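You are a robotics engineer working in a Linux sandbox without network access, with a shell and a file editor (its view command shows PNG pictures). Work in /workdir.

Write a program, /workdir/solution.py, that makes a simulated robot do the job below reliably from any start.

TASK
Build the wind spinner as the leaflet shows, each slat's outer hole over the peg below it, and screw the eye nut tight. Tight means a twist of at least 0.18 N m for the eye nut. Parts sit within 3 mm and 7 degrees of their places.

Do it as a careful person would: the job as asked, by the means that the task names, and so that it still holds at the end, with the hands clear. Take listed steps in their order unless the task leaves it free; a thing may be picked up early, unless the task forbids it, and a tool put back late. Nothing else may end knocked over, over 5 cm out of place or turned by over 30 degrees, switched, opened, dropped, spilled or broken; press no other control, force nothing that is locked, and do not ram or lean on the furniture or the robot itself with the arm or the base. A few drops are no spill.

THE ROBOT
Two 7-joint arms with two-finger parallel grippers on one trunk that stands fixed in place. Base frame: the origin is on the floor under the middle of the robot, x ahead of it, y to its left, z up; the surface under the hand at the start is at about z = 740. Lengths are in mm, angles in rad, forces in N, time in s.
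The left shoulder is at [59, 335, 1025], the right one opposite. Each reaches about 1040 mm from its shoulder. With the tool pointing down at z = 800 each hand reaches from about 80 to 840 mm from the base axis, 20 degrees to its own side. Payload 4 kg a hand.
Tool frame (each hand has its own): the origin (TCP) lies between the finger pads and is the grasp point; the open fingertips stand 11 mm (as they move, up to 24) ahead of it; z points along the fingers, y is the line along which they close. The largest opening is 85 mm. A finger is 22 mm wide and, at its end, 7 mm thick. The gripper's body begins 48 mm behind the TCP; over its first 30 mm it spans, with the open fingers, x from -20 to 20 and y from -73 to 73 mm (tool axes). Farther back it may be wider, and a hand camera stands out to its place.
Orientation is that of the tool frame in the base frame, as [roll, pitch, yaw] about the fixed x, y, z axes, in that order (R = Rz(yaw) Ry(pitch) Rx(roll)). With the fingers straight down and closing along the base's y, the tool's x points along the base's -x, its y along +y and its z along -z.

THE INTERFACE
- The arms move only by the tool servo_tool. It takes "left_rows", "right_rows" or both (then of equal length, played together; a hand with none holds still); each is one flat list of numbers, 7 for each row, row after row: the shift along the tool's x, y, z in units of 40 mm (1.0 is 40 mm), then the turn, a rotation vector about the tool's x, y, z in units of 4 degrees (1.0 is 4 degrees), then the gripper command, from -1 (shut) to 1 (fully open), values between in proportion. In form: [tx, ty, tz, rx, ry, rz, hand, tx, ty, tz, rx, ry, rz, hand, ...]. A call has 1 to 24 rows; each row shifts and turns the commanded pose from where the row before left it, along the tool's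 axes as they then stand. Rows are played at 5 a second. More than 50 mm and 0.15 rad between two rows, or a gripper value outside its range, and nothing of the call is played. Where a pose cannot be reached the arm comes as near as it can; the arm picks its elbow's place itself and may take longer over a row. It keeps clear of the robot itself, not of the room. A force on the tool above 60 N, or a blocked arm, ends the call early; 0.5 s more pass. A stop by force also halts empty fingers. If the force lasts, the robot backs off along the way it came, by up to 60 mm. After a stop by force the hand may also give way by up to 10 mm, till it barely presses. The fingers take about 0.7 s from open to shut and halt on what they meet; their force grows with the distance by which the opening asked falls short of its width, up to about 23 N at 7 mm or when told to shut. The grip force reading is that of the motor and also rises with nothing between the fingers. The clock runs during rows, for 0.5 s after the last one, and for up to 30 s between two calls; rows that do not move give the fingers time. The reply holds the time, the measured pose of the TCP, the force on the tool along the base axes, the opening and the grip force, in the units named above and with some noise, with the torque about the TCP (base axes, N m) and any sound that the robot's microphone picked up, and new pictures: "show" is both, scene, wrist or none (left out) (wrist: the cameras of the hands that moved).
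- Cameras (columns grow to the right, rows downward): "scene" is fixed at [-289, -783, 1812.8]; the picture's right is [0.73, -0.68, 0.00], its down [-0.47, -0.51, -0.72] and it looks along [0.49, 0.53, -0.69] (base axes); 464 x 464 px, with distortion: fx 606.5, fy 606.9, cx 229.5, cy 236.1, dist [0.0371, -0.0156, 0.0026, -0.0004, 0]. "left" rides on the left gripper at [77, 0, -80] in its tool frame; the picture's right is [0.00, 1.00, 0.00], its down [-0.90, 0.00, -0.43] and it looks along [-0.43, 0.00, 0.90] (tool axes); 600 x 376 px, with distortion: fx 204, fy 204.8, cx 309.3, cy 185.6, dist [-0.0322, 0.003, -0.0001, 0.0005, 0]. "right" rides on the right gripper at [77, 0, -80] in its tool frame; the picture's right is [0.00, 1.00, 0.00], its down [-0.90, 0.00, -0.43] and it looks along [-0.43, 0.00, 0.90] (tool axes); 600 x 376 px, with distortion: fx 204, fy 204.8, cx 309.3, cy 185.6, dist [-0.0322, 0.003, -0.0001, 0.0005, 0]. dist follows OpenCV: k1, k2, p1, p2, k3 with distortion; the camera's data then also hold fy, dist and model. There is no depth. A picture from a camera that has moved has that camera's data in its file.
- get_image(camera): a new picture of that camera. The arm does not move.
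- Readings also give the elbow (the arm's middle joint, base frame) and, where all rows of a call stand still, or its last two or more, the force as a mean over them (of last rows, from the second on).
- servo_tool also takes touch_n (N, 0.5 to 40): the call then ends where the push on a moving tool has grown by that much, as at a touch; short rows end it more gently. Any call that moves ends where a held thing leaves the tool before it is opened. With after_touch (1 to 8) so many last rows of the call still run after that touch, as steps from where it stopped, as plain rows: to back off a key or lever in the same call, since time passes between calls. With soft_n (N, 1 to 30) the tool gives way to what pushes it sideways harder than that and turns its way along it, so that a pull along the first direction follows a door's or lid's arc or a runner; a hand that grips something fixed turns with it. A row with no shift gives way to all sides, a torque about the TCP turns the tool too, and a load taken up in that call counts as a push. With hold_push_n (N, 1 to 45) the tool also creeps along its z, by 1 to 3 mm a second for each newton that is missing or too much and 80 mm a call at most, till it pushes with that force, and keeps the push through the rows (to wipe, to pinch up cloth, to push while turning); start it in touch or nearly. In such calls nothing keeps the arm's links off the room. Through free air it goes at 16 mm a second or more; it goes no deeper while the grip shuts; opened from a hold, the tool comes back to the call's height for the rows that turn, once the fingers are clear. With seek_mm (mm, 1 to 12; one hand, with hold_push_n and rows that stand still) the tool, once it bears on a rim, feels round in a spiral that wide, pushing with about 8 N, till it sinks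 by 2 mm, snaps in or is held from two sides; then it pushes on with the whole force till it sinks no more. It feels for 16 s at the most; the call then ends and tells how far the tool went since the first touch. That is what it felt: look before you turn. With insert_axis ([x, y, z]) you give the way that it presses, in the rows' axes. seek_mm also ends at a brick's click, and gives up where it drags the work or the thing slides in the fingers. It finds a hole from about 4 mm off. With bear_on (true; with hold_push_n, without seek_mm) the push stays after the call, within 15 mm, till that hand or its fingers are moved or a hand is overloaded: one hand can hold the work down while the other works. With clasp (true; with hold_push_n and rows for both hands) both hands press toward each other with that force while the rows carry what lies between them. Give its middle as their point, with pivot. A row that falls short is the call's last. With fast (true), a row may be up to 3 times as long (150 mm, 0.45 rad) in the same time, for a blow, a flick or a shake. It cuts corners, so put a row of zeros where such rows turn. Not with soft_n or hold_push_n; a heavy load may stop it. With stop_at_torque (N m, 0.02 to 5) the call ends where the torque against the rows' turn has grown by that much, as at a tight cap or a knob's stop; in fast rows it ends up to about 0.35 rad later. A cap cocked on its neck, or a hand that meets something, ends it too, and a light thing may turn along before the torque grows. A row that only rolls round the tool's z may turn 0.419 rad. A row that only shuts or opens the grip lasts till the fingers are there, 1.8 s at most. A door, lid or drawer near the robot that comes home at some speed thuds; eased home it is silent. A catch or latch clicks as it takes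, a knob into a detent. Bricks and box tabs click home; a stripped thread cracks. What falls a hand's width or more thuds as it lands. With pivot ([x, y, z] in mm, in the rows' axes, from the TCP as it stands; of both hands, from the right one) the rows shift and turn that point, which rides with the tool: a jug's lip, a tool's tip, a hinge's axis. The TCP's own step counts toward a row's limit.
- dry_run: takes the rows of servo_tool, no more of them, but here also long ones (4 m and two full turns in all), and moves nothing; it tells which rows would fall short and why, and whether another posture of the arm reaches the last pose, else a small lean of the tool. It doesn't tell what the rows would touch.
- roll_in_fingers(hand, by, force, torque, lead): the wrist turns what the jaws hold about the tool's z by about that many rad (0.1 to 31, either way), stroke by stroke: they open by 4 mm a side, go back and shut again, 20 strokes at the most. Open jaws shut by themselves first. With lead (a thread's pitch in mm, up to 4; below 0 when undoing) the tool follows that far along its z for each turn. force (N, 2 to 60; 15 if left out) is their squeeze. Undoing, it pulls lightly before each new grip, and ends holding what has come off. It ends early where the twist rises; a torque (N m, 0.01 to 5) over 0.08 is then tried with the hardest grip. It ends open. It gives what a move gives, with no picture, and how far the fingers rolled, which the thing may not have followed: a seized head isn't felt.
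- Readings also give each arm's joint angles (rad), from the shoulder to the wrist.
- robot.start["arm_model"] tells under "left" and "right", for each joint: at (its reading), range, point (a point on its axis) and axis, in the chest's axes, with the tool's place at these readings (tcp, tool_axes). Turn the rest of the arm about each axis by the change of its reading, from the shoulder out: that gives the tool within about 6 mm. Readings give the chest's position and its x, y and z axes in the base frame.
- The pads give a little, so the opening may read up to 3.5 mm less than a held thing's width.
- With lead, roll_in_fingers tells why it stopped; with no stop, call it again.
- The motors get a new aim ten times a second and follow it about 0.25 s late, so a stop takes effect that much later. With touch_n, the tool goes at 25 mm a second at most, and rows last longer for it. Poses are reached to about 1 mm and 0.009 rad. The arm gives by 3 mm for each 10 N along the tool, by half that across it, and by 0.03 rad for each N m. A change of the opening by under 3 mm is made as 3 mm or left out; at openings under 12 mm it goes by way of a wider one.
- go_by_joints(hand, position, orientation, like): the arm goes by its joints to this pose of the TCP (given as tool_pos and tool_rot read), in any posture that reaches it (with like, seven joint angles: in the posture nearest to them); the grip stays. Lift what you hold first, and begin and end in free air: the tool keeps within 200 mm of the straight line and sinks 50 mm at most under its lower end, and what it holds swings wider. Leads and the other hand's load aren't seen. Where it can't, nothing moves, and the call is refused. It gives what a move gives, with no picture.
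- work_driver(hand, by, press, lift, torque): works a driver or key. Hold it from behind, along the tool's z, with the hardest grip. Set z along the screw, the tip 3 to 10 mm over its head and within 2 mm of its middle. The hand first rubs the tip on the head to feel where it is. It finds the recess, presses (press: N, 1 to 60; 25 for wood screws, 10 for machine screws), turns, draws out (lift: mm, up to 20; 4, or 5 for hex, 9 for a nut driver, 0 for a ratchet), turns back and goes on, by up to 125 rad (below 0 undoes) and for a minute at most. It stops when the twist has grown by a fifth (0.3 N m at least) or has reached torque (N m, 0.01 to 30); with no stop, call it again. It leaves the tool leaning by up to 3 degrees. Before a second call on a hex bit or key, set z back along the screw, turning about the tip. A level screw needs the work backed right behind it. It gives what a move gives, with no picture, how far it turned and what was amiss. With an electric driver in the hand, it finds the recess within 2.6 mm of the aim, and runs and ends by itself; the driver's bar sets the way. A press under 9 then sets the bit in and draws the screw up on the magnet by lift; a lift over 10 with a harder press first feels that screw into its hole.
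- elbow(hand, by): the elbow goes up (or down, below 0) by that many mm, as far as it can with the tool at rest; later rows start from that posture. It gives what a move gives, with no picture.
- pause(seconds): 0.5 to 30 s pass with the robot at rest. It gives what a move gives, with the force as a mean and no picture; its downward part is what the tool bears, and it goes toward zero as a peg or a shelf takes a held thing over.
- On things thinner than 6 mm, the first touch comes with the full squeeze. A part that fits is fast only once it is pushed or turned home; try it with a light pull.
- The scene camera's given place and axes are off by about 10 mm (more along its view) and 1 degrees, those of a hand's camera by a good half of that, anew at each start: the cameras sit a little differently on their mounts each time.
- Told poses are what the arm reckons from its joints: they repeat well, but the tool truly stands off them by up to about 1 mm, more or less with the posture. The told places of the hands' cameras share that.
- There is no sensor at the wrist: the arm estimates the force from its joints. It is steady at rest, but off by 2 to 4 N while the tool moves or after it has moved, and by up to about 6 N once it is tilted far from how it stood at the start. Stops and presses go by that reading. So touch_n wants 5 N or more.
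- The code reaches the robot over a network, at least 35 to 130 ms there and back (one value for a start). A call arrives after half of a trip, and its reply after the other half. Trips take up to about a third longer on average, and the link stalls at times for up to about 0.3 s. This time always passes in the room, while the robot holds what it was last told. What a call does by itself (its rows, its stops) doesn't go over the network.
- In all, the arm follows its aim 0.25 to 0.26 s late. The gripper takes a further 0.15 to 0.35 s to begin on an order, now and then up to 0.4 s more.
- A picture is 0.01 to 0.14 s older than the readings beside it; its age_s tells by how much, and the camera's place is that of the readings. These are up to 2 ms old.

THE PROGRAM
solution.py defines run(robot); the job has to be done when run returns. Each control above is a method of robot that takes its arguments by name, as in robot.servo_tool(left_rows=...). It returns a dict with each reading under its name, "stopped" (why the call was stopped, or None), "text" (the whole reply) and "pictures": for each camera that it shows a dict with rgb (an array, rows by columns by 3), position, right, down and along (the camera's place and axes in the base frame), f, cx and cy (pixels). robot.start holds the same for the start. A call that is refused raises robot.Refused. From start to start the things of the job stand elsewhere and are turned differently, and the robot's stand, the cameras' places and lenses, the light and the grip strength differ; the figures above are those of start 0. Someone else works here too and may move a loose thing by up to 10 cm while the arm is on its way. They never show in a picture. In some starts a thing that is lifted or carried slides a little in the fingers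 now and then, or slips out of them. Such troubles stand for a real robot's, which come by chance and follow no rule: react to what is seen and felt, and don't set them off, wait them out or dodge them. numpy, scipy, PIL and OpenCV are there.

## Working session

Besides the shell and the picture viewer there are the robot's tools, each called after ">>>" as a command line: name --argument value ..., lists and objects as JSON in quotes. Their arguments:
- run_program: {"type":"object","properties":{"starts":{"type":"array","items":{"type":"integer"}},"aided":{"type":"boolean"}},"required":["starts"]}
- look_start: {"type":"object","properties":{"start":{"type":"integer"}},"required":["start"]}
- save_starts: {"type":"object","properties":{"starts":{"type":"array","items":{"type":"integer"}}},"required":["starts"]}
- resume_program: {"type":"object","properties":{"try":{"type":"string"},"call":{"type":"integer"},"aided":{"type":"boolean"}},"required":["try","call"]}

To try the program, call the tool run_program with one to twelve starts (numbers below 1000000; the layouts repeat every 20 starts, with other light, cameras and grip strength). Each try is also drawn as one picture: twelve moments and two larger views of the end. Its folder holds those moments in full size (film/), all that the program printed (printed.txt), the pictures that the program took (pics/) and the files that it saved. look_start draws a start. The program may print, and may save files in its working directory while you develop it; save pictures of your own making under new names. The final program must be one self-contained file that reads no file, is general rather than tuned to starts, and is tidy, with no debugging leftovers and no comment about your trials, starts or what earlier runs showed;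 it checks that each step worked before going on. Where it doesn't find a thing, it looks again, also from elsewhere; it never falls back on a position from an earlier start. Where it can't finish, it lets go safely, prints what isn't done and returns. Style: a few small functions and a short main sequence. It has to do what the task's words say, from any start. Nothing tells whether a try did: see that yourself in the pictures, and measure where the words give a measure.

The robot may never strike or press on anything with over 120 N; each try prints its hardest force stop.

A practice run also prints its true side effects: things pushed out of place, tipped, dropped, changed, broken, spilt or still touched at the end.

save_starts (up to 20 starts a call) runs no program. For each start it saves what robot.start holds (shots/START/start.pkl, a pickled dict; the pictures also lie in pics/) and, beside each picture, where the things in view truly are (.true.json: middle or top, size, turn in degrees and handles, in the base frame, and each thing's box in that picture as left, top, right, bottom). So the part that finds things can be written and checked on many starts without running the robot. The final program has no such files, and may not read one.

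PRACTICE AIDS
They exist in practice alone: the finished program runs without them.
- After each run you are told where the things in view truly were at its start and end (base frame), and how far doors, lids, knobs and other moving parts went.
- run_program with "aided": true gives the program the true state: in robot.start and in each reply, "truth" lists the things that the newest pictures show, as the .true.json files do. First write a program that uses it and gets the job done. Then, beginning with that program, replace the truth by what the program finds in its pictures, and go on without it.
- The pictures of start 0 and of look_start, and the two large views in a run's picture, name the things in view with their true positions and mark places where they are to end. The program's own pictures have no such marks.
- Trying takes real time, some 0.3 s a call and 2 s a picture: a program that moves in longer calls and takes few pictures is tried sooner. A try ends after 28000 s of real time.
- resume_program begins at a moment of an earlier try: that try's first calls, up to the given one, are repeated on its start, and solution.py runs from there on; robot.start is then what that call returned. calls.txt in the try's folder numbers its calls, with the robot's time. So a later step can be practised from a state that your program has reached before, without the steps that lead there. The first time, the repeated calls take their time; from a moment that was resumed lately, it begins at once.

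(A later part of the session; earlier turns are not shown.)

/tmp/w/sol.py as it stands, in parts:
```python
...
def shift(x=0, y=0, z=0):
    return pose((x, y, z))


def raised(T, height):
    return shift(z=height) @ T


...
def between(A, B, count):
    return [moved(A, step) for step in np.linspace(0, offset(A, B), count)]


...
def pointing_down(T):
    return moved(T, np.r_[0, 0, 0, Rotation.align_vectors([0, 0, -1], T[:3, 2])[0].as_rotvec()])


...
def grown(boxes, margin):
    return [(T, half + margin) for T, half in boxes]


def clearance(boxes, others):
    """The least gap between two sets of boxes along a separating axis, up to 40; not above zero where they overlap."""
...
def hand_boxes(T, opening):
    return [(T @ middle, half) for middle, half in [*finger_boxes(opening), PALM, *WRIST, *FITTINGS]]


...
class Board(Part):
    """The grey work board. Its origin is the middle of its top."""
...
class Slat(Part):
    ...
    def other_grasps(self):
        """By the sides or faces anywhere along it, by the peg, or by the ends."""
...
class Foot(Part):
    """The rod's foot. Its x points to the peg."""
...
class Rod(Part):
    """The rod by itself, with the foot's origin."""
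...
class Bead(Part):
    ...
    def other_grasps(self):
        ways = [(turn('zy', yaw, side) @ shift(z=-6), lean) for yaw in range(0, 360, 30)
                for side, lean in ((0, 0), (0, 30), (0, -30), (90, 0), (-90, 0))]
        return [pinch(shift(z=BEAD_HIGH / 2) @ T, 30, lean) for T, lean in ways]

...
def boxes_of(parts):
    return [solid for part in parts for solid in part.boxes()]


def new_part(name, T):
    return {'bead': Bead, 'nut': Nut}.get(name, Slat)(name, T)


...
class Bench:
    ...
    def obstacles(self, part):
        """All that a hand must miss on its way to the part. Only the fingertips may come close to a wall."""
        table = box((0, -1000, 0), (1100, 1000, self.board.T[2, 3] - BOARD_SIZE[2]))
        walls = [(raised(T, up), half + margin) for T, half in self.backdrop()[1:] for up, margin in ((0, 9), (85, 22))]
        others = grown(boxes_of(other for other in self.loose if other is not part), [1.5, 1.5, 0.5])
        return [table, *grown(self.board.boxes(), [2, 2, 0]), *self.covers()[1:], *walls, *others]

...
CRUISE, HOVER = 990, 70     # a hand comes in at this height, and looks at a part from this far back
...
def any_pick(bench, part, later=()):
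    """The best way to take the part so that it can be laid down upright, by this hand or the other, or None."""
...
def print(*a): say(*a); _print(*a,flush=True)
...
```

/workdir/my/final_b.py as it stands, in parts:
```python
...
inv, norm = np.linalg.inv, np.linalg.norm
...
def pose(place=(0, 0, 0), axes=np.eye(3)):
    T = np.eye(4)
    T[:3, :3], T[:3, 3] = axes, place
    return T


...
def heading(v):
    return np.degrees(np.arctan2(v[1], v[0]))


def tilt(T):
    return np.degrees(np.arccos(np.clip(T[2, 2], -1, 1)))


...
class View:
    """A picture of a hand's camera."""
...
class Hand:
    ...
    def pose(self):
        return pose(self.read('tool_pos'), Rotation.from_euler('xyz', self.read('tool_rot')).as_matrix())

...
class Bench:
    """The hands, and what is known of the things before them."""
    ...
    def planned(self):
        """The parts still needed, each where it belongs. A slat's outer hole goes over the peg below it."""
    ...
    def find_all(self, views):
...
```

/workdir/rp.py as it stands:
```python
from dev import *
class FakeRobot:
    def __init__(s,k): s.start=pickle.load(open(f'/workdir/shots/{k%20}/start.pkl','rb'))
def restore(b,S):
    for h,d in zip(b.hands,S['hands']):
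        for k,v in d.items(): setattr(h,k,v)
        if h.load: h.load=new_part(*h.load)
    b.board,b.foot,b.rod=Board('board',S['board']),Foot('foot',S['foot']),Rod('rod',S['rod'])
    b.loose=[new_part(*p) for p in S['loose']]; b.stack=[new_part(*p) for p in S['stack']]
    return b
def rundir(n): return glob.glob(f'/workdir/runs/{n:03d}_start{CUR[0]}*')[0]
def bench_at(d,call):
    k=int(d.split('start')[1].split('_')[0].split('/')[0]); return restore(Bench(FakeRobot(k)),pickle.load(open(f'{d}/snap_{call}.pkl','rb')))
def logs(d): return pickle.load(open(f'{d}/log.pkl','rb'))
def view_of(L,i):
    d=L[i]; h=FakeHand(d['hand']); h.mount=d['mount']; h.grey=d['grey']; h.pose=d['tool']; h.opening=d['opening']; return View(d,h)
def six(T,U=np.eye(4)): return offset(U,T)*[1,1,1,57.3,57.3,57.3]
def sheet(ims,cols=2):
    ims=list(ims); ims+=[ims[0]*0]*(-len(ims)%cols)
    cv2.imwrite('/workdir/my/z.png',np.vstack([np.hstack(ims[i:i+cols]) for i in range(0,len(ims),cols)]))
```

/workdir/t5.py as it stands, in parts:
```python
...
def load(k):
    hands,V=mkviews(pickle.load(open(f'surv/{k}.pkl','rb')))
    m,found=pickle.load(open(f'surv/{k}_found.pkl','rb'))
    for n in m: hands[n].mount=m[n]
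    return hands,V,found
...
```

View /workdir/runs/054_start423/film.png

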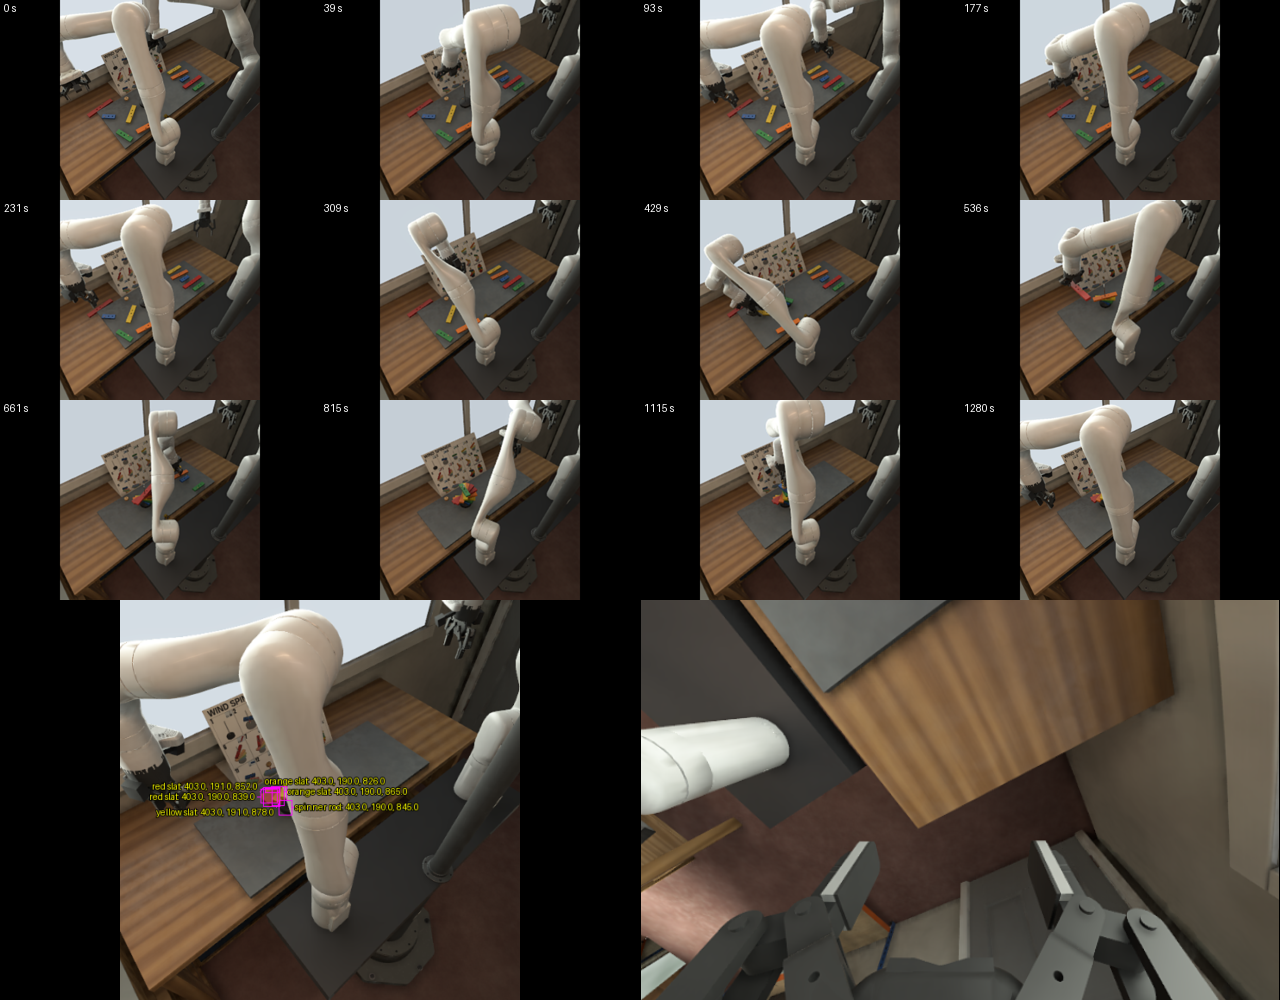

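>>> run_program --starts '[424,425,426,427,428,429,430,431]'

```text
start 424: the program ran to its end; ended at 1351 s after 560 calls; force stops 0; side effects: none; picture: runs/055_start424/film.png
truly, at the start (base frame, mm): spinner rod middle [427.0, 16.0, 845.0], turned 5.0 degrees; blue slat middle [474.0, 377.0, 764.0], turned -145.0 degrees; green slat middle [316.0, -290.0, 765.0], turned 90.0 degrees; yellow slat middle [384.0, 245.0, 765.0], turned -117.0 degrees; orange slat middle [496.0, -300.0, 765.0], turned -90.0 degrees; red slat middle [602.0, 316.0, 764.0], turned 70.0 degrees; red slat middle [376.0, -290.0, 765.0], turned -90.0 degrees; orange slat middle [316.0, 240.0, 765.0], turned -90.0 degrees; yellow slat middle [556.0, -280.0, 765.0], turned 90.0 degrees; green slat middle [496.0, 210.0, 765.0], turned -90.0 degrees; blue slat middle [428.0, -353.0, 765.0], turned 98.0 degrees; pine bead middle [556.0, 170.0, 764.0], turned -90.0 degrees; eye nut middle [335.0, 32.0, 764.0], turned 169.0 degrees; grey work board middle [436.0, -30.0, 747.0], turned -90.0 degrees; wind spinner leaflet middle [698.0, -30.0, 873.0], turned -90.0 degrees
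truly, at the end (base frame, mm): spinner rod middle [430.0, 14.0, 845.0], turned -2.0 degrees; blue slat middle [430.0, 14.0, 787.0], turned -2.0 degrees; green slat middle [430.0, 14.0, 891.0], turned 156.0 degrees; yellow slat middle [430.0, 14.0, 813.0], turned 37.0 degrees; orange slat middle [430.0, 14.0, 865.0], turned 118.0 degrees; red slat middle [430.0, 14.0, 852.0], turned -82.0 degrees; red slat middle [430.0, 14.0, 839.0], turned 78.0 degrees; orange slat middle [430.0, 14.0, 826.0], turned -122.0 degrees; yellow slat middle [429.0, 14.0, 878.0], turned -43.0 degrees; green slat middle [430.0, 14.0, 800.0], turned -163.0 degrees; blue slat middle [430.0, 14.0, 904.0], turned -4.0 degrees; pine bead middle [430.0, 14.0, 916.0], turned -141.0 degrees; eye nut middle [430.0, 14.0, 947.0], turned -141.0 degrees
Trying again: the part has slipped out of the fingers.
Trying again: the fingers did not close on the bead part.
The wind spinner is built and its eye nut is tight.

start 425: the program ran to its end; ended at 1037 s after 490 calls; force stops 0; side effects: none; picture: runs/055_start425/film.png
truly, at the start (base frame, mm): spinner rod middle [516.0, -80.0, 845.0], turned -90.0 degrees; blue slat middle [636.0, 246.0, 765.0], turned -123.0 degrees; green slat middle [378.0, -300.0, 765.0], turned 97.0 degrees; yellow slat middle [561.0, 338.0, 750.0], turned -178.0 degrees; orange slat middle [546.0, -350.0, 765.0], turned -90.0 degrees; red slat middle [426.0, 139.0, 765.0], turned 92.0 degrees; red slat middle [426.0, -340.0, 765.0], turned -90.0 degrees; orange slat middle [366.0, 190.0, 765.0], turned -90.0 degrees; yellow slat middle [606.0, -330.0, 765.0], turned 90.0 degrees; green slat middle [545.0, 203.0, 765.0], turned -111.0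 degrees; blue slat middle [486.0, -320.0, 765.0], turned -90.0 degrees; pine bead middle [606.0, 120.0, 764.0], turned -90.0 degrees; eye nut middle [421.0, -45.0, 764.0], turned -32.0 degrees; grey work board middle [486.0, -80.0, 747.0], turned -90.0 degrees; wind spinner leaflet middle [748.0, -80.0, 873.0], turned -90.0 degrees
truly, at the end (base frame, mm): spinner rod middle [516.0, -78.0, 845.0], turned -89.0 degrees; blue slat middle [516.0, -77.0, 904.0], turned -88.0 degrees; green slat middle [516.0, -77.0, 800.0], turned 112.0 degrees; yellow slat middle [517.0, -78.0, 878.0], turned -128.0 degrees; orange slat middle [516.0, -77.0, 826.0], turned 151.0 degrees; red slat middle [516.0, -77.0, 839.0], turned -9.0 degrees; red slat middle [516.0, -78.0, 852.0], turned -168.0 degrees; orange slat middle [516.0, -78.0, 865.0], turned 32.0 degrees; yellow slat middle [516.0, -77.0, 813.0], turned -48.0 degrees; green slat middle [517.0, -77.0, 891.0], turned 72.0 degrees; blue slat middle [516.0, -77.0, 787.0], turned -88.0 degrees; pine bead middle [516.0, -77.0, 916.0], turned 22.0 degrees; eye nut middle [516.0, -78.0, 947.0], turned 137.0 degrees
The wind spinner is built and its eye nut is tight.

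start 426: the program ran to its end; ended at 1484 s after 652 calls; force stops 0; side effects: none; picture: runs/055_start426/film.png
truly, at the start (base frame, mm): spinner rod middle [434.0, -115.0, 845.0], turned -33.0 degrees; blue slat middle [572.0, 349.0, 750.0], turned -10.0 degrees; green slat middle [351.0, -361.0, 765.0], turned -93.0 degrees; yellow slat middle [426.0, 170.0, 765.0], turned -90.0 degrees; orange slat middle [546.0, -350.0, 765.0], turned -90.0 degrees; red slat middle [486.0, 180.0, 765.0], turned 90.0 degrees; red slat middle [414.0, -302.0, 765.0], turned 83.0 degrees; orange slat middle [376.0, 219.0, 765.0], turned -91.0 degrees; yellow slat middle [606.0, -330.0, 765.0], turned 90.0 degrees; green slat middle [652.0, 293.0, 764.0], turned 175.0 degrees; blue slat middle [495.0, -344.0, 765.0], turned -79.0 degrees; pine bead middle [606.0, 120.0, 764.0], turned -90.0 degrees; eye nut middle [409.0, -21.0, 764.0], turned 149.0 degrees; grey work board middle [486.0, -80.0, 747.0], turned -90.0 degrees; wind spinner leaflet middle [748.0, -80.0, 873.0], turned -90.0 degrees
truly, at the end (base frame, mm): blue slat middle [435.0, -113.0, 904.0], turned -38.0 degrees; green slat middle [435.0, -113.0, 800.0], turned 162.0 degrees; yellow slat middle [435.0, -113.0, 878.0], turned -78.0 degrees; orange slat middle [435.0, -113.0, 826.0], turned -157.0 degrees; red slat middle [435.0, -113.0, 852.0], turned -118.0 degrees; red slat middle [435.0, -113.0, 839.0], turned 43.0 degrees; orange slat middle [435.0, -113.0, 865.0], turned 83.0 degrees; yellow slat middle [435.0, -113.0, 813.0], turned 3.0 degrees; green slat middle [435.0, -113.0, 891.0], turned 122.0 degrees; blue slat middle [435.0, -113.0, 787.0], turned -38.0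 degrees; pine bead middle [436.0, -113.0, 916.0], turned 72.0 degrees; eye nut middle [435.0, -113.0, 947.0], turned 7.0 degrees; scrap tray middle [508.0, 810.0, 752.0], turned -90.0 degrees
Trying again: the part has moved too far in the fingers.
Trying again: the part has moved too far in the fingers.
Trying again: the part has slipped out of the fingers.
The wind spinner is built and its eye nut is tight.

start 427: the program ran to its end; ended at 1217 s after 524 calls; force stops 0; side effects: none; picture: runs/055_start427/film.png
truly, at the start (base frame, mm): spinner rod middle [377.0, 29.0, 845.0], turned -10.0 degrees; blue slat middle [501.0, 311.0, 765.0], turned -46.0 degrees; green slat middle [316.0, -240.0, 765.0], turned 90.0 degrees; yellow slat middle [376.0, 270.0, 765.0], turned -90.0 degrees; orange slat middle [496.0, -250.0, 765.0], turned -90.0 degrees; red slat middle [436.0, 280.0, 765.0], turned 90.0 degrees; red slat middle [376.0, -240.0, 765.0], turned -90.0 degrees; orange slat middle [316.0, 313.0, 765.0], turned -76.0 degrees; yellow slat middle [542.0, -278.0, 765.0], turned 89.0 degrees; green slat middle [471.0, 411.0, 765.0], turned -5.0 degrees; blue slat middle [436.0, -220.0, 765.0], turned -90.0 degrees; pine bead middle [556.0, 220.0, 764.0], turned -90.0 degrees; eye nut middle [441.0, -103.0, 764.0], turned 34.0 degrees; wind spinner leaflet middle [698.0, 20.0, 873.0], turned -90.0 degrees; grey work board middle [436.0, 20.0, 747.0], turned -90.0 degrees
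truly, at the end (base frame, mm): blue slat middle [382.0, 29.0, 904.0], turned -18.0 degrees; green slat middle [382.0, 28.0, 800.0], turned -178.0 degrees; yellow slat middle [382.0, 28.0, 813.0], turned 22.0 degrees; orange slat middle [382.0, 29.0, 865.0], turned 102.0 degrees; red slat middle [382.0, 28.0, 839.0], turned 62.0 degrees; red slat middle [382.0, 29.0, 852.0], turned -98.0 degrees; orange slat middle [382.0, 29.0, 826.0], turned -138.0 degrees; yellow slat middle [381.0, 28.0, 878.0], turned -58.0 degrees; green slat middle [382.0, 28.0, 891.0], turned 141.0 degrees; blue slat middle [382.0, 28.0, 787.0], turned -17.0 degrees; pine bead middle [382.0, 29.0, 916.0], turned 91.0 degrees; eye nut middle [382.0, 28.0, 947.0], turned -157.0 degrees
Trying again: the part has slipped out of the fingers.
The wind spinner is built and its eye nut is tight.

start 428: the program ran to its end; ended at 1079 s after 482 calls; force stops 0; side effects: none; picture: runs/055_start428/film.png
truly, at the start (base frame, mm): spinner rod middle [408.0, 119.0, 845.0], turned 81.0 degrees; blue slat middle [511.0, 443.0, 765.0], turned 139.0 degrees; green slat middle [266.0, -190.0, 765.0], turned 90.0 degrees; yellow slat middle [349.0, 464.0, 765.0], turned 177.0 degrees; orange slat middle [446.0, -200.0, 765.0], turned -90.0 degrees; red slat middle [334.0, 291.0, 765.0], turned 98.0 degrees; red slat middle [326.0, -190.0, 765.0], turned -90.0 degrees; orange slat middle [266.0, 340.0, 765.0], turned -90.0 degrees; yellow slat middle [496.0, -208.0, 765.0], turned -86.0 degrees; green slat middle [446.0, 310.0, 765.0], turned -90.0 degrees; blue slat middle [380.0, -197.0, 765.0], turned 93.0 degrees; pine bead middle [506.0, 270.0, 764.0], turned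 -90.0 degrees; eye nut middle [502.0, 23.0, 764.0], turned -74.0 degrees; grey work board middle [386.0, 70.0, 747.0], turned -90.0 degrees; wind spinner leaflet middle [648.0, 70.0, 873.0], turned -90.0 degrees
truly, at the end (base frame, mm): spinner rod middle [408.0, 115.0, 845.0], turned 71.0 degrees; blue slat middle [409.0, 115.0, 904.0], turned 71.0 degrees; green slat middle [408.0, 116.0, 891.0], turned -129.0 degrees; yellow slat middle [408.0, 115.0, 878.0], turned 31.0 degrees; orange slat middle [408.0, 115.0, 865.0], turned -170.0 degrees; red slat middle [408.0, 115.0, 839.0], turned 151.0 degrees; red slat middle [408.0, 115.0, 852.0], turned -9.0 degrees; orange slat middle [408.0, 115.0, 826.0], turned -49.0 degrees; yellow slat middle [408.0, 115.0, 813.0], turned 111.0 degrees; green slat middle [408.0, 115.0, 800.0], turned -89.0 degrees; blue slat middle [408.0, 116.0, 787.0], turned 71.0 degrees; pine bead middle [408.0, 115.0, 916.0], turned -179.0 degrees; eye nut middle [408.0, 115.0, 947.0], turned -78.0 degrees
The wind spinner is built and its eye nut is tight.

start 429: the program ran to its end; ended at 1695 s after 715 calls; force stops 0; side effects: none; picture: runs/055_start429/film.png
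truly, at the start (base frame, mm): spinner rod middle [458.0, -29.0, 845.0], turned 116.0 degrees; blue slat middle [633.0, 173.0, 765.0], turned 179.0 degrees; green slat middle [366.0, -340.0, 765.0], turned 90.0 degrees; yellow slat middle [429.0, 316.0, 765.0], turned -96.0 degrees; orange slat middle [546.0, -350.0, 765.0], turned -90.0 degrees; red slat middle [486.0, 180.0, 765.0], turned 90.0 degrees; red slat middle [426.0, -340.0, 765.0], turned -90.0 degrees; orange slat middle [386.0, 150.0, 765.0], turned 57.0 degrees; yellow slat middle [606.0, -330.0, 765.0], turned 90.0 degrees; green slat middle [531.0, 288.0, 765.0], turned 91.0 degrees; blue slat middle [479.0, -343.0, 765.0], turned 96.0 degrees; pine bead middle [606.0, 120.0, 764.0], turned -90.0 degrees; eye nut middle [322.0, -160.0, 757.0], turned -71.0 degrees; grey work board middle [486.0, -80.0, 747.0], turned -90.0 degrees; wind spinner leaflet middle [748.0, -80.0, 873.0], turned -90.0 degrees
truly, at the end (base frame, mm): spinner rod middle [459.0, -25.0, 845.0], turned 110.0 degrees; blue slat middle [459.0, -25.0, 787.0], turned 110.0 degrees; green slat middle [459.0, -25.0, 800.0], turned -50.0 degrees; yellow slat middle [458.0, -25.0, 878.0], turned 70.0 degrees; orange slat middle [458.0, -26.0, 865.0], turned -130.0 degrees; red slat middle [459.0, -26.0, 839.0], turned -170.0 degrees; red slat middle [459.0, -26.0, 852.0], turned 29.0 degrees; orange slat middle [458.0, -25.0, 826.0], turned -11.0 degrees; yellow slat middle [459.0, -25.0, 813.0], turned 150.0 degrees; green slat middle [458.0, -25.0, 891.0], turned -90.0 degrees; blue slat middle [458.0, -25.0, 904.0], turned 110.0 degrees; pine bead middle [458.0, -25.0, 916.0], turned 151.0 degrees; eye nut middle [459.0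, -25.0, 947.0], turned 100.0 degrees
Trying again: the part has slipped out of the fingers.
Trying again: the part has slipped out of the fingers.
Trying again: the part has slipped out of the fingers.
Trying again: the part has slipped out of the fingers.
The wind spinner is built and its eye nut is tight.

start 430: the program ran to its end; ended at 1993 s after 726 calls; force stops 0; side effects: none; picture: runs/055_start430/film.png
truly, at the start (base frame, mm): spinner rod middle [397.0, 34.0, 845.0], turned 28.0 degrees; blue slat middle [613.0, 463.0, 750.0], turned -85.0 degrees; green slat middle [301.0, -283.0, 765.0], turned 73.0 degrees; yellow slat middle [376.0, 320.0, 765.0], turned -90.0 degrees; orange slat middle [496.0, -200.0, 765.0], turned -90.0 degrees; red slat middle [469.0, 474.0, 765.0], turned 153.0 degrees; red slat middle [376.0, -190.0, 765.0], turned -90.0 degrees; orange slat middle [316.0, 340.0, 765.0], turned -90.0 degrees; yellow slat middle [556.0, -180.0, 765.0], turned 90.0 degrees; green slat middle [551.0, 350.0, 765.0], turned -120.0 degrees; blue slat middle [442.0, -210.0, 765.0], turned 104.0 degrees; pine bead middle [556.0, 270.0, 764.0], turned -90.0 degrees; eye nut middle [509.0, -22.0, 764.0], turned 122.0 degrees; grey work board middle [436.0, 70.0, 747.0], turned -90.0 degrees; wind spinner leaflet middle [698.0, 70.0, 873.0], turned -90.0 degrees
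truly, at the end (base frame, mm): spinner rod middle [399.0, 30.0, 845.0], turned 21.0 degrees; blue slat middle [399.0, 31.0, 904.0], turned 22.0 degrees; green slat middle [398.0, 30.0, 800.0], turned -139.0 degrees; yellow slat middle [399.0, 30.0, 878.0], turned -18.0 degrees; orange slat middle [399.0, 31.0, 826.0], turned -99.0 degrees; red slat middle [399.0, 30.0, 852.0], turned -59.0 degrees; red slat middle [399.0, 31.0, 839.0], turned 101.0 degrees; orange slat middle [399.0, 30.0, 865.0], turned 141.0 degrees; yellow slat middle [399.0, 30.0, 813.0], turned 61.0 degrees; green slat middle [399.0, 31.0, 891.0], turned -179.0 degrees; blue slat middle [399.0, 30.0, 787.0], turned 21.0 degrees; pine bead middle [399.0, 31.0, 916.0], turned -50.0 degrees; eye nut middle [399.0, 30.0, 947.0], turned -121.0 degrees
Trying again: the right hand was stopped on its way.
Trying again: the part has slipped out of the fingers.
Trying again: the fingers did not close on the orange part.
The wind spinner is built and its eye nut is tight.

start 431: the program ran to its end; ended at 1982 s after 738 calls; force stops 0; side effects: none; picture: runs/055_start431/film.png
truly, at the start (base frame, mm): spinner rod middle [397.0, 135.0, 845.0], turned 75.0 degrees; blue slat middle [558.0, 374.0, 761.0], turned 178.0 degrees; green slat middle [249.0, -180.0, 765.0], turned -84.0 degrees; yellow slat middle [319.0, 307.0, 765.0], turned -90.0 degrees; orange slat middle [442.0, -213.0, 765.0], turned -90.0 degrees; red slat middle [379.0, 317.0, 765.0], turned 90.0 degrees; red slat middle [321.0, -203.0, 765.0], turned -90.0 degrees; orange slat middle [259.0, 326.0, 765.0], turned -90.0 degrees; yellow slat middle [501.0, -192.0, 765.0], turned 90.0 degrees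; green slat middle [439.0, 297.0, 765.0], turned -90.0 degrees; blue slat middle [381.0, -183.0, 765.0], turned -90.0 degrees; pine bead middle [499.0, 258.0, 764.0], turned -90.0 degrees; eye nut middle [266.0, 115.0, 764.0], turned 5.0 degrees; grey work board middle [380.0, 57.0, 747.0], turned -90.0 degrees; wind spinner leaflet middle [648.0, 70.0, 873.0], turned -90.0 degrees
truly, at the end (base frame, mm): spinner rod middle [396.0, 136.0, 845.0], turned 75.0 degrees; green slat middle [397.0, 136.0, 891.0], turned -125.0 degrees; yellow slat middle [397.0, 136.0, 813.0], turned 114.0 degrees; orange slat middle [396.0, 136.0, 865.0], turned -165.0 degrees; red slat middle [397.0, 136.0, 839.0], turned 155.0 degrees; red slat middle [396.0, 136.0, 852.0], turned -5.0 degrees; orange slat middle [397.0, 136.0, 826.0], turned -46.0 degrees; yellow slat middle [397.0, 136.0, 878.0], turned 35.0 degrees; green slat middle [397.0, 136.0, 800.0], turned -86.0 degrees; blue slat middle [397.0, 136.0, 904.0], turned 75.0 degrees; pine bead middle [397.0, 136.0, 915.0], turned 27.0 degrees; eye nut middle [264.0, 120.0, 764.0], turned 4.0 degrees
Trying again: the part has slipped out of the fingers.
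Trying again: the part has slipped out of the fingers.
Trying again: the fingers did not close on the green part.
Trying again: no hand can get at the nut part.
Trying again: no hand can get at the nut part.
Trying again: no hand can get at the nut part.
Trying again: no hand can get at the nut part.
Trying again: no hand can get at the nut part.
Trying again: no hand can get at the nut part.
Trying again: no hand can get at the nut part.
Trying again: no hand can get at the nut part.
Trying again: no hand can get at the nut part.
Trying again: no hand can get at the nut part.
Stopped: too much went wrong. Not done: nut.
```

View /workdir/runs/055_start431/film.png

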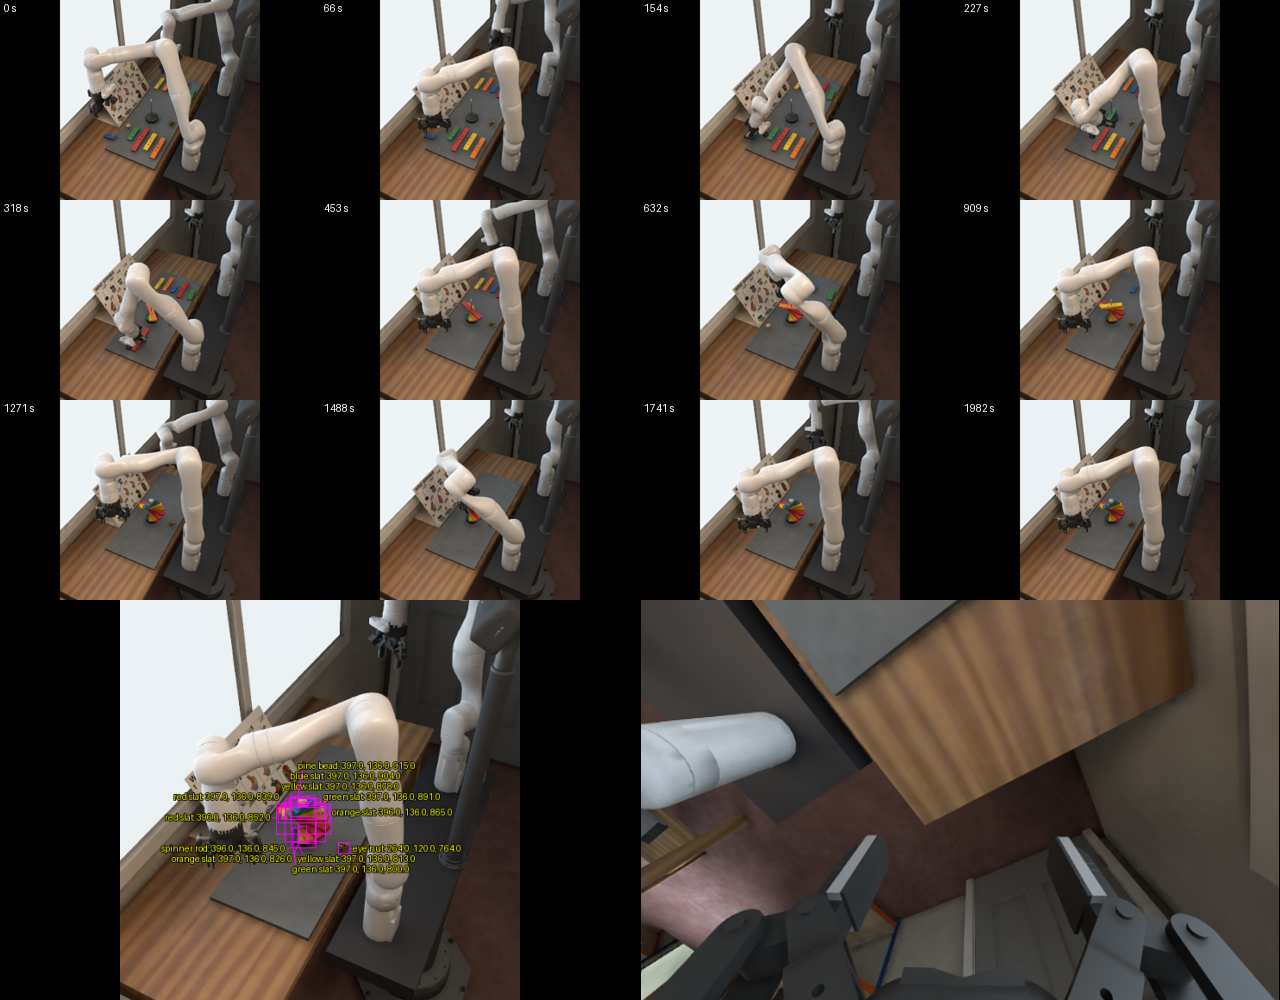

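```bash
cd /workdir; cat t17.py | head -50; ls runs/055_start431/pics | grep png | sort -n | tr '\n' ' '; for r in runs/*_start{11,31,51,271,411}; do [ -f $r/say.txt ] && echo $r && grep -n "nut\|== step" $r/say.txt | cut -c1-150 | head -24; done 2>/dev/null | tail -60
```

```text
from rp import *
def why(bench, hand, part, T, grasp, later=()):
    at = T @ grasp.pose
    if at[2, 2] > -0.55 or at[1, 3] * hand.side < -250: return 'dir'
    hover = at @ shift(z=-HOVER)
    entry = raised(hover, max(CRUISE - hover[2, 3], 0))
    entry = entry if hand.arm.room(entry) > -0.5 else pointing_down(entry)
    lift = bench.over_rod(T, 25) @ grasp.pose if bench.on_rod(T) else raised(at, 40)
    room = hand.arm.room(at, lift, *between(hover, entry, 3))
    way_out = between(at, lift, 7) + between(lift, entry, 7)
    carrying = [solid for P in way_out for solid in hand_boxes(P, grasp.width)]
    out=[]
    for spare in (8,5,3):
        opening = min(grasp.width + 2 * spare, 85)
        boxes = [solid for P in between(at, hover, 4) + between(hover, entry, 5) for solid in hand_boxes(P, opening)]
        obs=bench.obstacles(part)
        cl=[clearance(boxes+carrying,[o]) for o in obs]
        out.append((round(min(cl),2),int(np.argmin(cl)),obs[int(np.argmin(cl))][0][:3,3].round()))
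    return f'room {room:.2f}',out
if __name__=='__main__':
  for d,call in (('runs/030_start56',274),('runs/030_start56',636),('runs/030_start45',80),('runs/030_start45',520),('runs/030_start50',80)):
    try: b=bench_at(d,call)
    except Exception as e: print(d,call,e,glob.glob(d+'/snap*')[:40]); continue
    L=logs(d)
    name=b.needed()[0]
    print(d,call,name)
    for i,l in enumerate(L):
        if call<l['call']<call+20 and l['load']:
            h=b.hands[l['hand']=='right']; p=next(p for p in b.loose if p.name==name)
            g=Grasp(inv(l['grip']),28)
            print(i,l['call'],'grasp',g.pose[:3,3],g.pose[:3,2], why(b,h,p,raised(b.planned()[0].T,1.5),g))
    for h in b.hands:
        p=next(p for p in b.loose if p.name==name)
        for g in p.proper_grasps():
            print(h.name,g.pose[:3,3],g.pose[:3,2],why(b,h,p,raised(b.planned()[0].T,1.5),g))
000_left.png 000_right.png 000_scene.png 005_left.png 007_left.png 010_left.png 012_left.png 015_left.png 017_left.png 020_left.png 024_right.png 027_right.png 030_right.png 032_right.png 035_right.png 037_right.png 040_right.png 047_left.png 059_left.png 061_left.png 070_left.png 075_left.png 084_left.png 086_left.png 096_left.png 101_left.png 112_left.png 114_left.png 124_left.png 129_left.png 138_left.png 140_left.png 150_left.png 154_left.png 165_left.png 167_left.png 177_left.png 182_left.png 195_left.png 197_left.png 199_left.png 201_left.png 203_left.png 206_left.png 208_left.png 212_right.png 214_right.png 216_right.png 218_right.png 220_right.png 222_right.png 225_right.png 229_right.png 239_right.png 241_right.png 251_right.png 257_right.png 268_right.png 270_right.png 280_right.png 286_right.png 303_left.png 306_left.png 308_left.png 310_left.png 312_left.png 314_left.png 316_left.png 320_right.png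 322_right.png 324_right.png 326_right.png 328_right.png 330_right.png 332_right.png 337_left.png 345_left.png 347_left.png 357_left.png 361_left.png 373_left.png 375_left.png 378_left.png 380_left.png 382_left.png 384_left.png 386_left.png 389_right.png 391_right.png 394_right.png 396_right.png 398_right.png 400_right.png 402_right.png 407_left.png 417_left.png 419_left.png 428_left.png 434_right.png 442_right.png 444_right.png 453_right.png 459_left.png 469_left.png 471_left.png 489_left.png 496_left.png 498_left.png 500_left.png 502_left.png 504_left.png 506_left.png 508_left.png 511_right.png 513_right.png 515_right.png 518_right.png 520_right.png 522_right.png 524_right.png 529_left.png 531_left.png 533_left.png 535_left.png 538_left.png 540_left.png 542_left.png 545_right.png 547_right.png 549_right.png 551_right.png 553_right.png 555_right.png 557_right.png 563_left.png 565_left.png 567_left.png 569_left.png 571_left.png 573_left.png 575_left.png 578_right.png 580_right.png 583_right.png 585_right.png 587_right.png 589_right.png 591_right.png 596_left.png 598_left.png 600_left.png 602_left.png 604_left.png 606_left.png 609_left.png 612_right.png 614_right.png 616_right.png 618_right.png 620_right.png 622_right.png 624_right.png 630_left.png 632_left.png 634_left.png 636_left.png 638_left.png 640_left.png 642_left.png 645_right.png 647_right.png 649_right.png 651_right.png 653_right.png 655_right.png 657_right.png 663_left.png 665_left.png 667_left.png 669_left.png 671_left.png 673_left.png 675_left.png 678_right.png 680_right.png 682_right.png 684_right.png 686_right.png 689_right.png 691_right.png 696_left.png 698_left.png 700_left.png 702_left.png 704_left.png 706_left.png 708_left.png 711_right.png 713_right.png 715_right.png 718_right.png 720_right.png 722_right.png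 724_right.png 729_left.png 731_left.png 733_left.png 735_left.png 737_left.png 739_left.png 741_left.png 744_right.png 746_right.png 749_right.png 751_right.png 753_right.png 755_right.png 757_right.png 762_left.png 764_left.png 766_left.png 768_left.png 770_left.png 772_left.png 774_left.png 777_right.png 780_right.png 782_right.png 784_right.png 786_right.png 788_right.png 790_right.png runs/034_start51
1:[31 93s r169] survey 12 of 12 foot [395.86 135.89 754.1 ] h-104.8 t0.0 ['blue [554.27 374.66 750.09] h-1.6 t15.0', 'nut [261.96 136.06 768.11] h6.8 
2:[31 93s r169] == step 0 blue
7:[69 243s r275] survey 12 of 12 foot [395.89 135.99 754.1 ] h-104.3 t0.0 ['blue [591.86 324.71 739.09] h12.5 t0.0', 'nut [262.63 136.34 768.54] h5.7 
8:[69 243s r275] == step 0 blue
14:[90 318s r326] == step 0 blue
23:[115 363s r385] == step 1 green
32:[140 407s r452] == step 2 yellow
41:[165 451s r530] == step 3 orange
50:[188 492s r587] == step 4 red
59:[231 602s r691] survey 8 of 8 foot [395.96 136.09 754.1 ] h-105.0 t0.0 ['nut [262.21 136.09 768.07] h6.0 t105.7']
60:[231 602s r691] == step 4 red
69:[257 682s r776] == step 5 red
70:[257 682s r781]   pick nut [262.21 136.09 768.07] h6.0 t105.7 left lean 75 w23.5 op39.5 r6.0
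78:[289 751s r846]   laid nut [ 380.94 -300.68  754.09] h90.3 t0.0
79:[289 751s r846] == step 5 red
88:[314 792s r884] == step 6 orange
97:[341 845s r954] == step 7 yellow
106:[368 900s r1036] == step 8 green
115:[393 951s r1093] == step 9 blue
125:[436 1075s r1194] == step 9 blue
136:[468 1141s r1331] == step 10 bead
146:[497 1188s r1476] == step 11 nut
147:[497 1188s r1476]   pick nut [ 380.9  -300.29  754.09] h91.0 t0.0 right lean 0 w6.4 op22.4 r9.6
156:[525 1246s r1647]    see nut [-0.51 -0.52  5.55  0.67 -0.4   9.06] 0.88
runs/044_start271
1:[30 77s r192] survey 12 of 12 foot [396.54 135.29 754.15] h-104.5 t0.0 ['blue [555.95 374.22 749.  ] h-1.6 t15.0', 'nut [263.22 136.26 768.46] h4.6 
2:[30 77s r192] == step 0 blue
11:[56 171s r281] == step 1 green
20:[79 210s r337] == step 2 yellow
29:[104 250s r388] == step 3 orange
38:[127 288s r454] == step 4 red
47:[152 330s r518] == step 5 red
48:[152 330s r528]   pick nut [263.22 136.26 768.46] h4.6 t104.1 left lean 75 w23.5 op39.5 r6.0
56:[184 399s r604]   laid nut [ 381.02 -300.77  754.17] h87.6 t0.0
57:[184 399s r604] == step 5 red
66:[209 439s r669] == step 6 orange
75:[236 490s r789] == step 7 yellow
84:[263 544s r900] == step 8 green
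93:[289 593s r992] == step 9 blue
102:[313 648s r1181] == step 10 bead
113:[342 701s r1301] == step 11 nut
114:[342 701s r1302]   pick nut [ 381.02 -300.77  754.17] h87.6 t0.0 right lean 0 w6.4 op22.4 r9.6
123:[369 768s r1588]    see nut [-0.22  0.57  3.74  0.39 -0.5  52.41] 0.81
125:[371 774s r1591] == step 11 nut
160:[465 1005s r3758] The wind spinner is built and its eye nut is tight.
```

>>> save_starts --starts '[431]'

```text
shots/431: start.pkl, pics/000_scene.true.json, pics/000_right.true.json, pics/000_left.true.json
```

```bash
cd /tmp/w && cat /workdir/my/final_b.py > sol.py && cat >> sol.py <<'E'

import json,glob,os,pickle,time
from PIL import Image
np.set_printoptions(suppress=True,linewidth=220,precision=2)
def desc(p): return f"{p.name} {p.T[:3,3]} h{heading(p.T[:,0]):.1f} t{tilt(p.T):.1f} z{p.T[:3,2]} s{p.score:.2f}"
def old_views(b,path,first,last):
    views=[]
    for f in sorted(glob.glob(path+'/pics/*_*.json')):
        k,name=os.path.basename(f)[:-5].split('_')
        if not first<=int(k)<=last or name=='scene': continue
        d=json.load(open(f)); d['rgb']=np.array(Image.open(f[:-4]+'png').convert('RGB'))
        h=b.hands[name=='right']; s=b.start0['pictures'][name]
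        cam=lambda p:pose(p['position'],Rotation.from_matrix(np.c_[p['right'],p['down'],p['along']]).as_matrix())
        keep=h.reading; h.reading=b.start0; T=cam(d)@inv(cam(s))@h.pose
        h.reading={**keep,name+'_tool_pos':T[:3,3],name+'_tool_rot':Rotation.from_matrix(T[:3,:3]).as_euler('xyz'),name+'_opening':85}
        views.append(View(d,h)); h.reading=keep
    return views
class R:
    start=pickle.load(open('/workdir/shots/431/start.pkl','rb')); Refused=Exception
E
cat > a.py <<'E'
from sol import *
P='/workdir/runs/055_start431'
b=Bench(R); b.start0=R.start; S=[]
def rep(tag):
    nut=next((p for p in b.loose if p.name=='nut'),None)
    print(tag,len(b.stack),len(b.loose),desc(b.foot),nut and desc(nut),flush=True)
    S.append((len(b.stack),b.board.T,b.foot.T,[(p.name,p.T) for p in b.loose]))
b.find_all(old_views(b,P,1,40)); rep('first')
for n,(f,l) in ((4,(195,225)),(7,(303,332)),(8,(373,402)),(11,(496,524))):
    while len(b.stack)<n: b.stack.append(b.planned()[0])
    b.find_all(old_views(b,P,f,l)); rep(f)
pickle.dump(S,open('S.pkl','wb'))
E
time python a.py; cat /workdir/shots/431/pics/000_scene.true.json | python -c "
import json,sys;print([t for t in json.load(sys.stdin)['things'] if 'nut' in t['name']])"
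```

```text
first 0 12 foot [394.86 135.18 754.19] h-102.8 t0.0 z[-0. -0.  1.] s0.73 nut [261.73 135.22 767.98] h4.8 t105.1 z[ 0.08 -0.96 -0.26] s0.79
195 5 7 foot [396.07 135.44 754.19] h-102.7 t0.0 z[-0. -0.  1.] s0.73 nut [260.26 140.57 766.68] h4.9 t105.3 z[ 0.07 -0.96 -0.26] s0.77
303 7 5 foot [395.89 135.79 754.19] h-102.9 t0.0 z[-0. -0.  1.] s0.73 nut [260.87 140.79 767.49] h4.1 t104.5 z[ 0.07 -0.97 -0.25] s0.80
373 8 4 foot [395.13 135.26 754.19] h-102.8 t0.0 z[-0. -0.  1.] s0.73 nut [260.75 140.72 767.4 ] h2.8 t104.4 z[ 0.05 -0.97 -0.25] s0.82
496 11 1 foot [395.43 135.11 754.19] h-102.8 t0.0 z[-0. -0.  1.] s0.73 nut [260.57 140.63 767.  ] h3.2 t104.5 z[ 0.06 -0.97 -0.25] s0.82
[{'name': 'eye nut', 'centre': [266.0, 115.0, 764.0], 'size': [36.0, 24.0, 44.0], 'yaw': 5.0, 'tilt': 107, 'foot_top_z': [746.0, 781.0], 'box': [253, 280, 267, 292]}]
real	1m13.155s
user	1m18.883s
sys	0m0.884s
```

```bash
cd /tmp/w && cat > b.py <<'E'
from sol import *
S=pickle.load(open('S.pkl','rb'))
def bench(i,n=None):
    k,board,foot,loose=S[i]; b=Bench(R); b.board=Board('board',board); b.foot=Foot('foot',foot); b.rod=Rod('rod',foot)
    for _ in range(k if n is None else n): b.stack.append(b.planned()[0])
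    b.loose=[new_part(*p) for p in loose]; return b,next(p for p in b.loose if p.name=='nut')
def why(bench, hand, part, T, grasp, later=()):
    at = T @ grasp.pose
    if at[2, 2] > -0.55 or at[1, 3] * hand.side < -250: return None
    hover = at @ shift(z=-HOVER)
    entry = raised(hover, max(CRUISE - hover[2, 3], 0))
    entry = entry if hand.arm.room(entry) > -0.5 else pointing_down(entry)
    lift = raised(at, 40)
    room = hand.arm.room(at, lift, *between(hover, entry, 3))
    way_out = between(at, lift, 7) + between(lift, entry, 7)
    carrying = [solid for P in way_out for solid in hand_boxes(P, grasp.width)]
    boxes = [solid for P in between(at, hover, 4) + between(hover, entry, 5) for solid in hand_boxes(P, grasp.width+6)]
    obs=bench.obstacles(part)
    cl=[clearance(boxes+carrying,[o]) for o in obs]
    return round(min(cl),1),round(float(room),2),hand.name,grasp.width,at[:3,2].round(2),at[:3,0].round(2),int(np.argmin(cl)),obs[int(np.argmin(cl))][0][:3,3].round()
def d(w): return w and f'{w.hand.name} r{w.rating:.1f} w{w.grasp.width} z{(w.T@w.grasp.pose)[:3,2]}'
if __name__=='__main__':
  for i,n in ((0,4),(0,5),(1,4),(1,5),(1,6),(2,7),(4,11)):
    b,nut=bench(i,n); b.loose=[nut]
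    later = grown(boxes_of(b.stack + b.planned()[:1]), 6)
    print(i,n,'now',d(any_pick(b,nut)),'| later',d(any_pick(b,nut,later)),flush=True)
  for i,n in ((1,5),(4,11)):
    b,nut=bench(i,n)
    W=[w for h in b.hands for g in nut.other_grasps() for w in [why(b,h,nut,nut.T,g)] if w]
    print(i,n,len(W))
    for w in sorted(W,key=lambda w:-min(w[0],3)-min(w[1],0))[:14]: print('  ',w)
E
time python b.py; sed -n '/^def finger_boxes/,/^def pinch/p' sol.py; sed -n '/^def pinch/,/^$/p' sol.py; grep -n "PALM" sol.py | head -3
```

```text
0 4 now left r6.1 w23.5 z[-0.01  0.26 -0.97] | later left r5.5 w23.5 z[-0.03  0.5  -0.86]
0 5 now left r5.9 w23.5 z[-0.03  0.5  -0.86] | later None
1 4 now right r5.1 w23.5 z[-0.05 -0.09 -1.  ] | later None
1 5 now None | later None
1 6 now None | later None
2 7 now None | later None
4 11 now None | later None
1 5 120
   (np.float64(0.1), 1.0, 'left', 23.5, array([-0.07,  0.26, -0.96]), array([ 0.07, -0.96, -0.26]), 1, array([379.,  57., 747.]))
   (np.float64(0.1), 1.0, 'left', 23.5, array([-0.07,  0.26, -0.96]), array([-0.07,  0.96,  0.26]), 1, array([379.,  57., 747.]))
   (np.float64(0.1), 1.0, 'right', 23.5, array([-0.07,  0.26, -0.96]), array([ 0.07, -0.96, -0.26]), 1, array([379.,  57., 747.]))
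   (np.float64(0.1), 1.0, 'right', 23.5, array([-0.07,  0.26, -0.96]), array([-0.07,  0.96,  0.26]), 1, array([379.,  57., 747.]))
   (np.float64(-1.4), 1.0, 'left', 23.5, array([-0.09,  0.5 , -0.86]), array([ 0.05, -0.86, -0.5 ]), 1, array([379.,  57., 747.]))
   (np.float64(-1.4), 1.0, 'left', 23.5, array([-0.09,  0.5 , -0.86]), array([-0.05,  0.86,  0.5 ]), 1, array([379.,  57., 747.]))
   (np.float64(-1.4), 1.0, 'right', 23.5, array([-0.09,  0.5 , -0.86]), array([ 0.05, -0.86, -0.5 ]), 1, array([379.,  57., 747.]))
   (np.float64(-1.4), 1.0, 'right', 23.5, array([-0.09,  0.5 , -0.86]), array([-0.05,  0.86,  0.5 ]), 1, array([379.,  57., 747.]))
   (np.float64(-2.7), 1.0, 'left', 23.5, array([ 0.19,  0.27, -0.94]), array([ 0.07, -0.96, -0.26]), 1, array([379.,  57., 747.]))
   (np.float64(-2.7), 1.0, 'left', 23.5, array([ 0.19,  0.27, -0.94]), array([-0.07,  0.96,  0.26]), 1, array([379.,  57., 747.]))
   (np.float64(-2.7), 1.0, 'right', 23.5, array([ 0.19,  0.27, -0.94]), array([ 0.07, -0.96, -0.26]), 1, array([379.,  57., 747.]))
   (np.float64(-2.7), 1.0, 'right', 23.5, array([ 0.19,  0.27, -0.94]), array([-0.07,  0.96,  0.26]), 1, array([379.,  57., 747.]))
   (np.float64(-4.0), 0.16, 'right', 23.5, array([ 0.19, -0.41, -0.89]), array([-0.07, -0.91,  0.41]), 16, array([396., 135., 835.]))
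   (np.float64(-4.0), 0.15, 'right', 23.5, array([ 0.19, -0.41, -0.89]), array([ 0.07,  0.91, -0.41]), 16, array([396., 135., 835.]))
4 11 112
   (np.float64(-3.2), 1.0, 'right', 23.5, array([ 0.25, -0.09, -0.96]), array([-0.03, -1.  ,  0.08]), 18, array([395., 135., 848.]))
   (np.float64(-3.2), 0.03, 'right', 23.5, array([ 0.23, -0.43, -0.88]), array([-0.12, -0.9 ,  0.41]), 1, array([379.,  57., 747.]))
   (np.float64(-3.2), 1.0, 'right', 23.5, array([ 0.25, -0.09, -0.96]), array([ 0.03,  1.  , -0.08]), 18, array([395., 135., 848.]))
   (np.float64(-3.2), 0.25, 'right', 23.5, array([ 0.23, -0.43, -0.88]), array([ 0.12,  0.9 , -0.41]), 1, array([379.,  57., 747.]))
   (np.float64(-4.1), 1.0, 'left', 23.5, array([ 0.25,  0.26, -0.93]), array([ 0.06, -0.97, -0.25]), 18, array([395., 135., 848.]))
   (np.float64(-4.1), 1.0, 'left', 23.5, array([ 0.25,  0.26, -0.93]), array([-0.06,  0.97,  0.25]), 18, array([395., 135., 848.]))
   (np.float64(-4.1), 1.0, 'right', 23.5, array([ 0.25,  0.26, -0.93]), array([ 0.06, -0.97, -0.25]), 18, array([395., 135., 848.]))
   (np.float64(-4.1), 1.0, 'right', 23.5, array([ 0.25,  0.26, -0.93]), array([-0.06,  0.97,  0.25]), 18, array([395., 135., 848.]))
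   (np.float64(-4.8), 1.0, 'left', 23.5, array([ 0.23,  0.5 , -0.84]), array([ 0.12, -0.87, -0.48]), 1, array([379.,  57., 747.]))
   (np.float64(-4.8), 0.98, 'left', 23.5, array([ 0.23,  0.5 , -0.84]), array([-0.12,  0.87,  0.48]), 1, array([379.,  57., 747.]))
   (np.float64(-4.8), 0.83, 'right', 23.5, array([ 0.23,  0.5 , -0.84]), array([ 0.12, -0.87, -0.48]), 1, array([379.,  57., 747.]))
   (np.float64(-4.8), 1.0, 'right', 23.5, array([ 0.23,  0.5 , -0.84]), array([-0.12,  0.87,  0.48]), 1, array([379.,  57., 747.]))
   (np.float64(-5.3), 0.78, 'right', 23.5, array([ 0.48, -0.1 , -0.87]), array([-0.12, -0.99,  0.05]), 1, array([379.,  57., 747.]))
   (np.float64(-5.3), 1.0, 'right', 23.5, array([ 0.48, -0.1 , -0.87]), array([ 0.12,  0.99, -0.05]), 1, array([379.,  57., 747.]))
def finger_boxes(opening):
    tip, w = tip_reach(opening), opening / 2
    steps = [(11, w, w + 7.2, tip - 7, tip), (11, w, w + 14.5, tip - 39, tip - 7),
             (17, w - 4, w + 34, tip - 55, tip - 39), (20, 12, max(62, w + 37), -90, tip - 55)]
    return [box((-x, min(s * a, s * b), z0), (x, max(s * a, s * b), z1))
            for x, a, b, z0, z1 in steps for s in (1, -1)]


PALM = box((-23, -43, -90), (23, 43, -46))
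WRIST = [box((-43, -43, -140), (43, 43, -82)), box((-50, -50, -360), (50, 50, -137))]
FITTINGS = [box((-56, -18, -118), (-30, 18, -79)), box((58, -19, -120), (102, 19, -77)),
            box((30, -51, -170), (88, 51, -134))]       # what stands out from the wrist, such as the camera


def hand_boxes(T, opening):
    return [(T @ middle, half) for middle, half in [*finger_boxes(opening), PALM, *WRIST, *FITTINGS]]


Grasp = collections.namedtuple('Grasp', 'pose width')       # the tool's pose in the part's frame


def pinch(T, width, lean=0):
def pinch(T, width, lean=0):
    """A grasp along the y of T with the fingertips down to its origin."""
    return Grasp(T @ shift(z=11 * abs(np.sin(np.radians(lean)))) @ tool(0, lean) @ shift(z=-tip_reach(width)), width)

145:PALM = box((-23, -43, -90), (23, 43, -46))
152:    return [(T @ middle, half) for middle, half in [*finger_boxes(opening), PALM, *WRIST, *FITTINGS]]
393:        self.cover = [(self.tool @ T, half + 1) for T, half in [*finger_boxes(float(hand.read('opening'))), PALM]]
real	0m42.088s
user	0m40.790s
sys	0m1.267s
```

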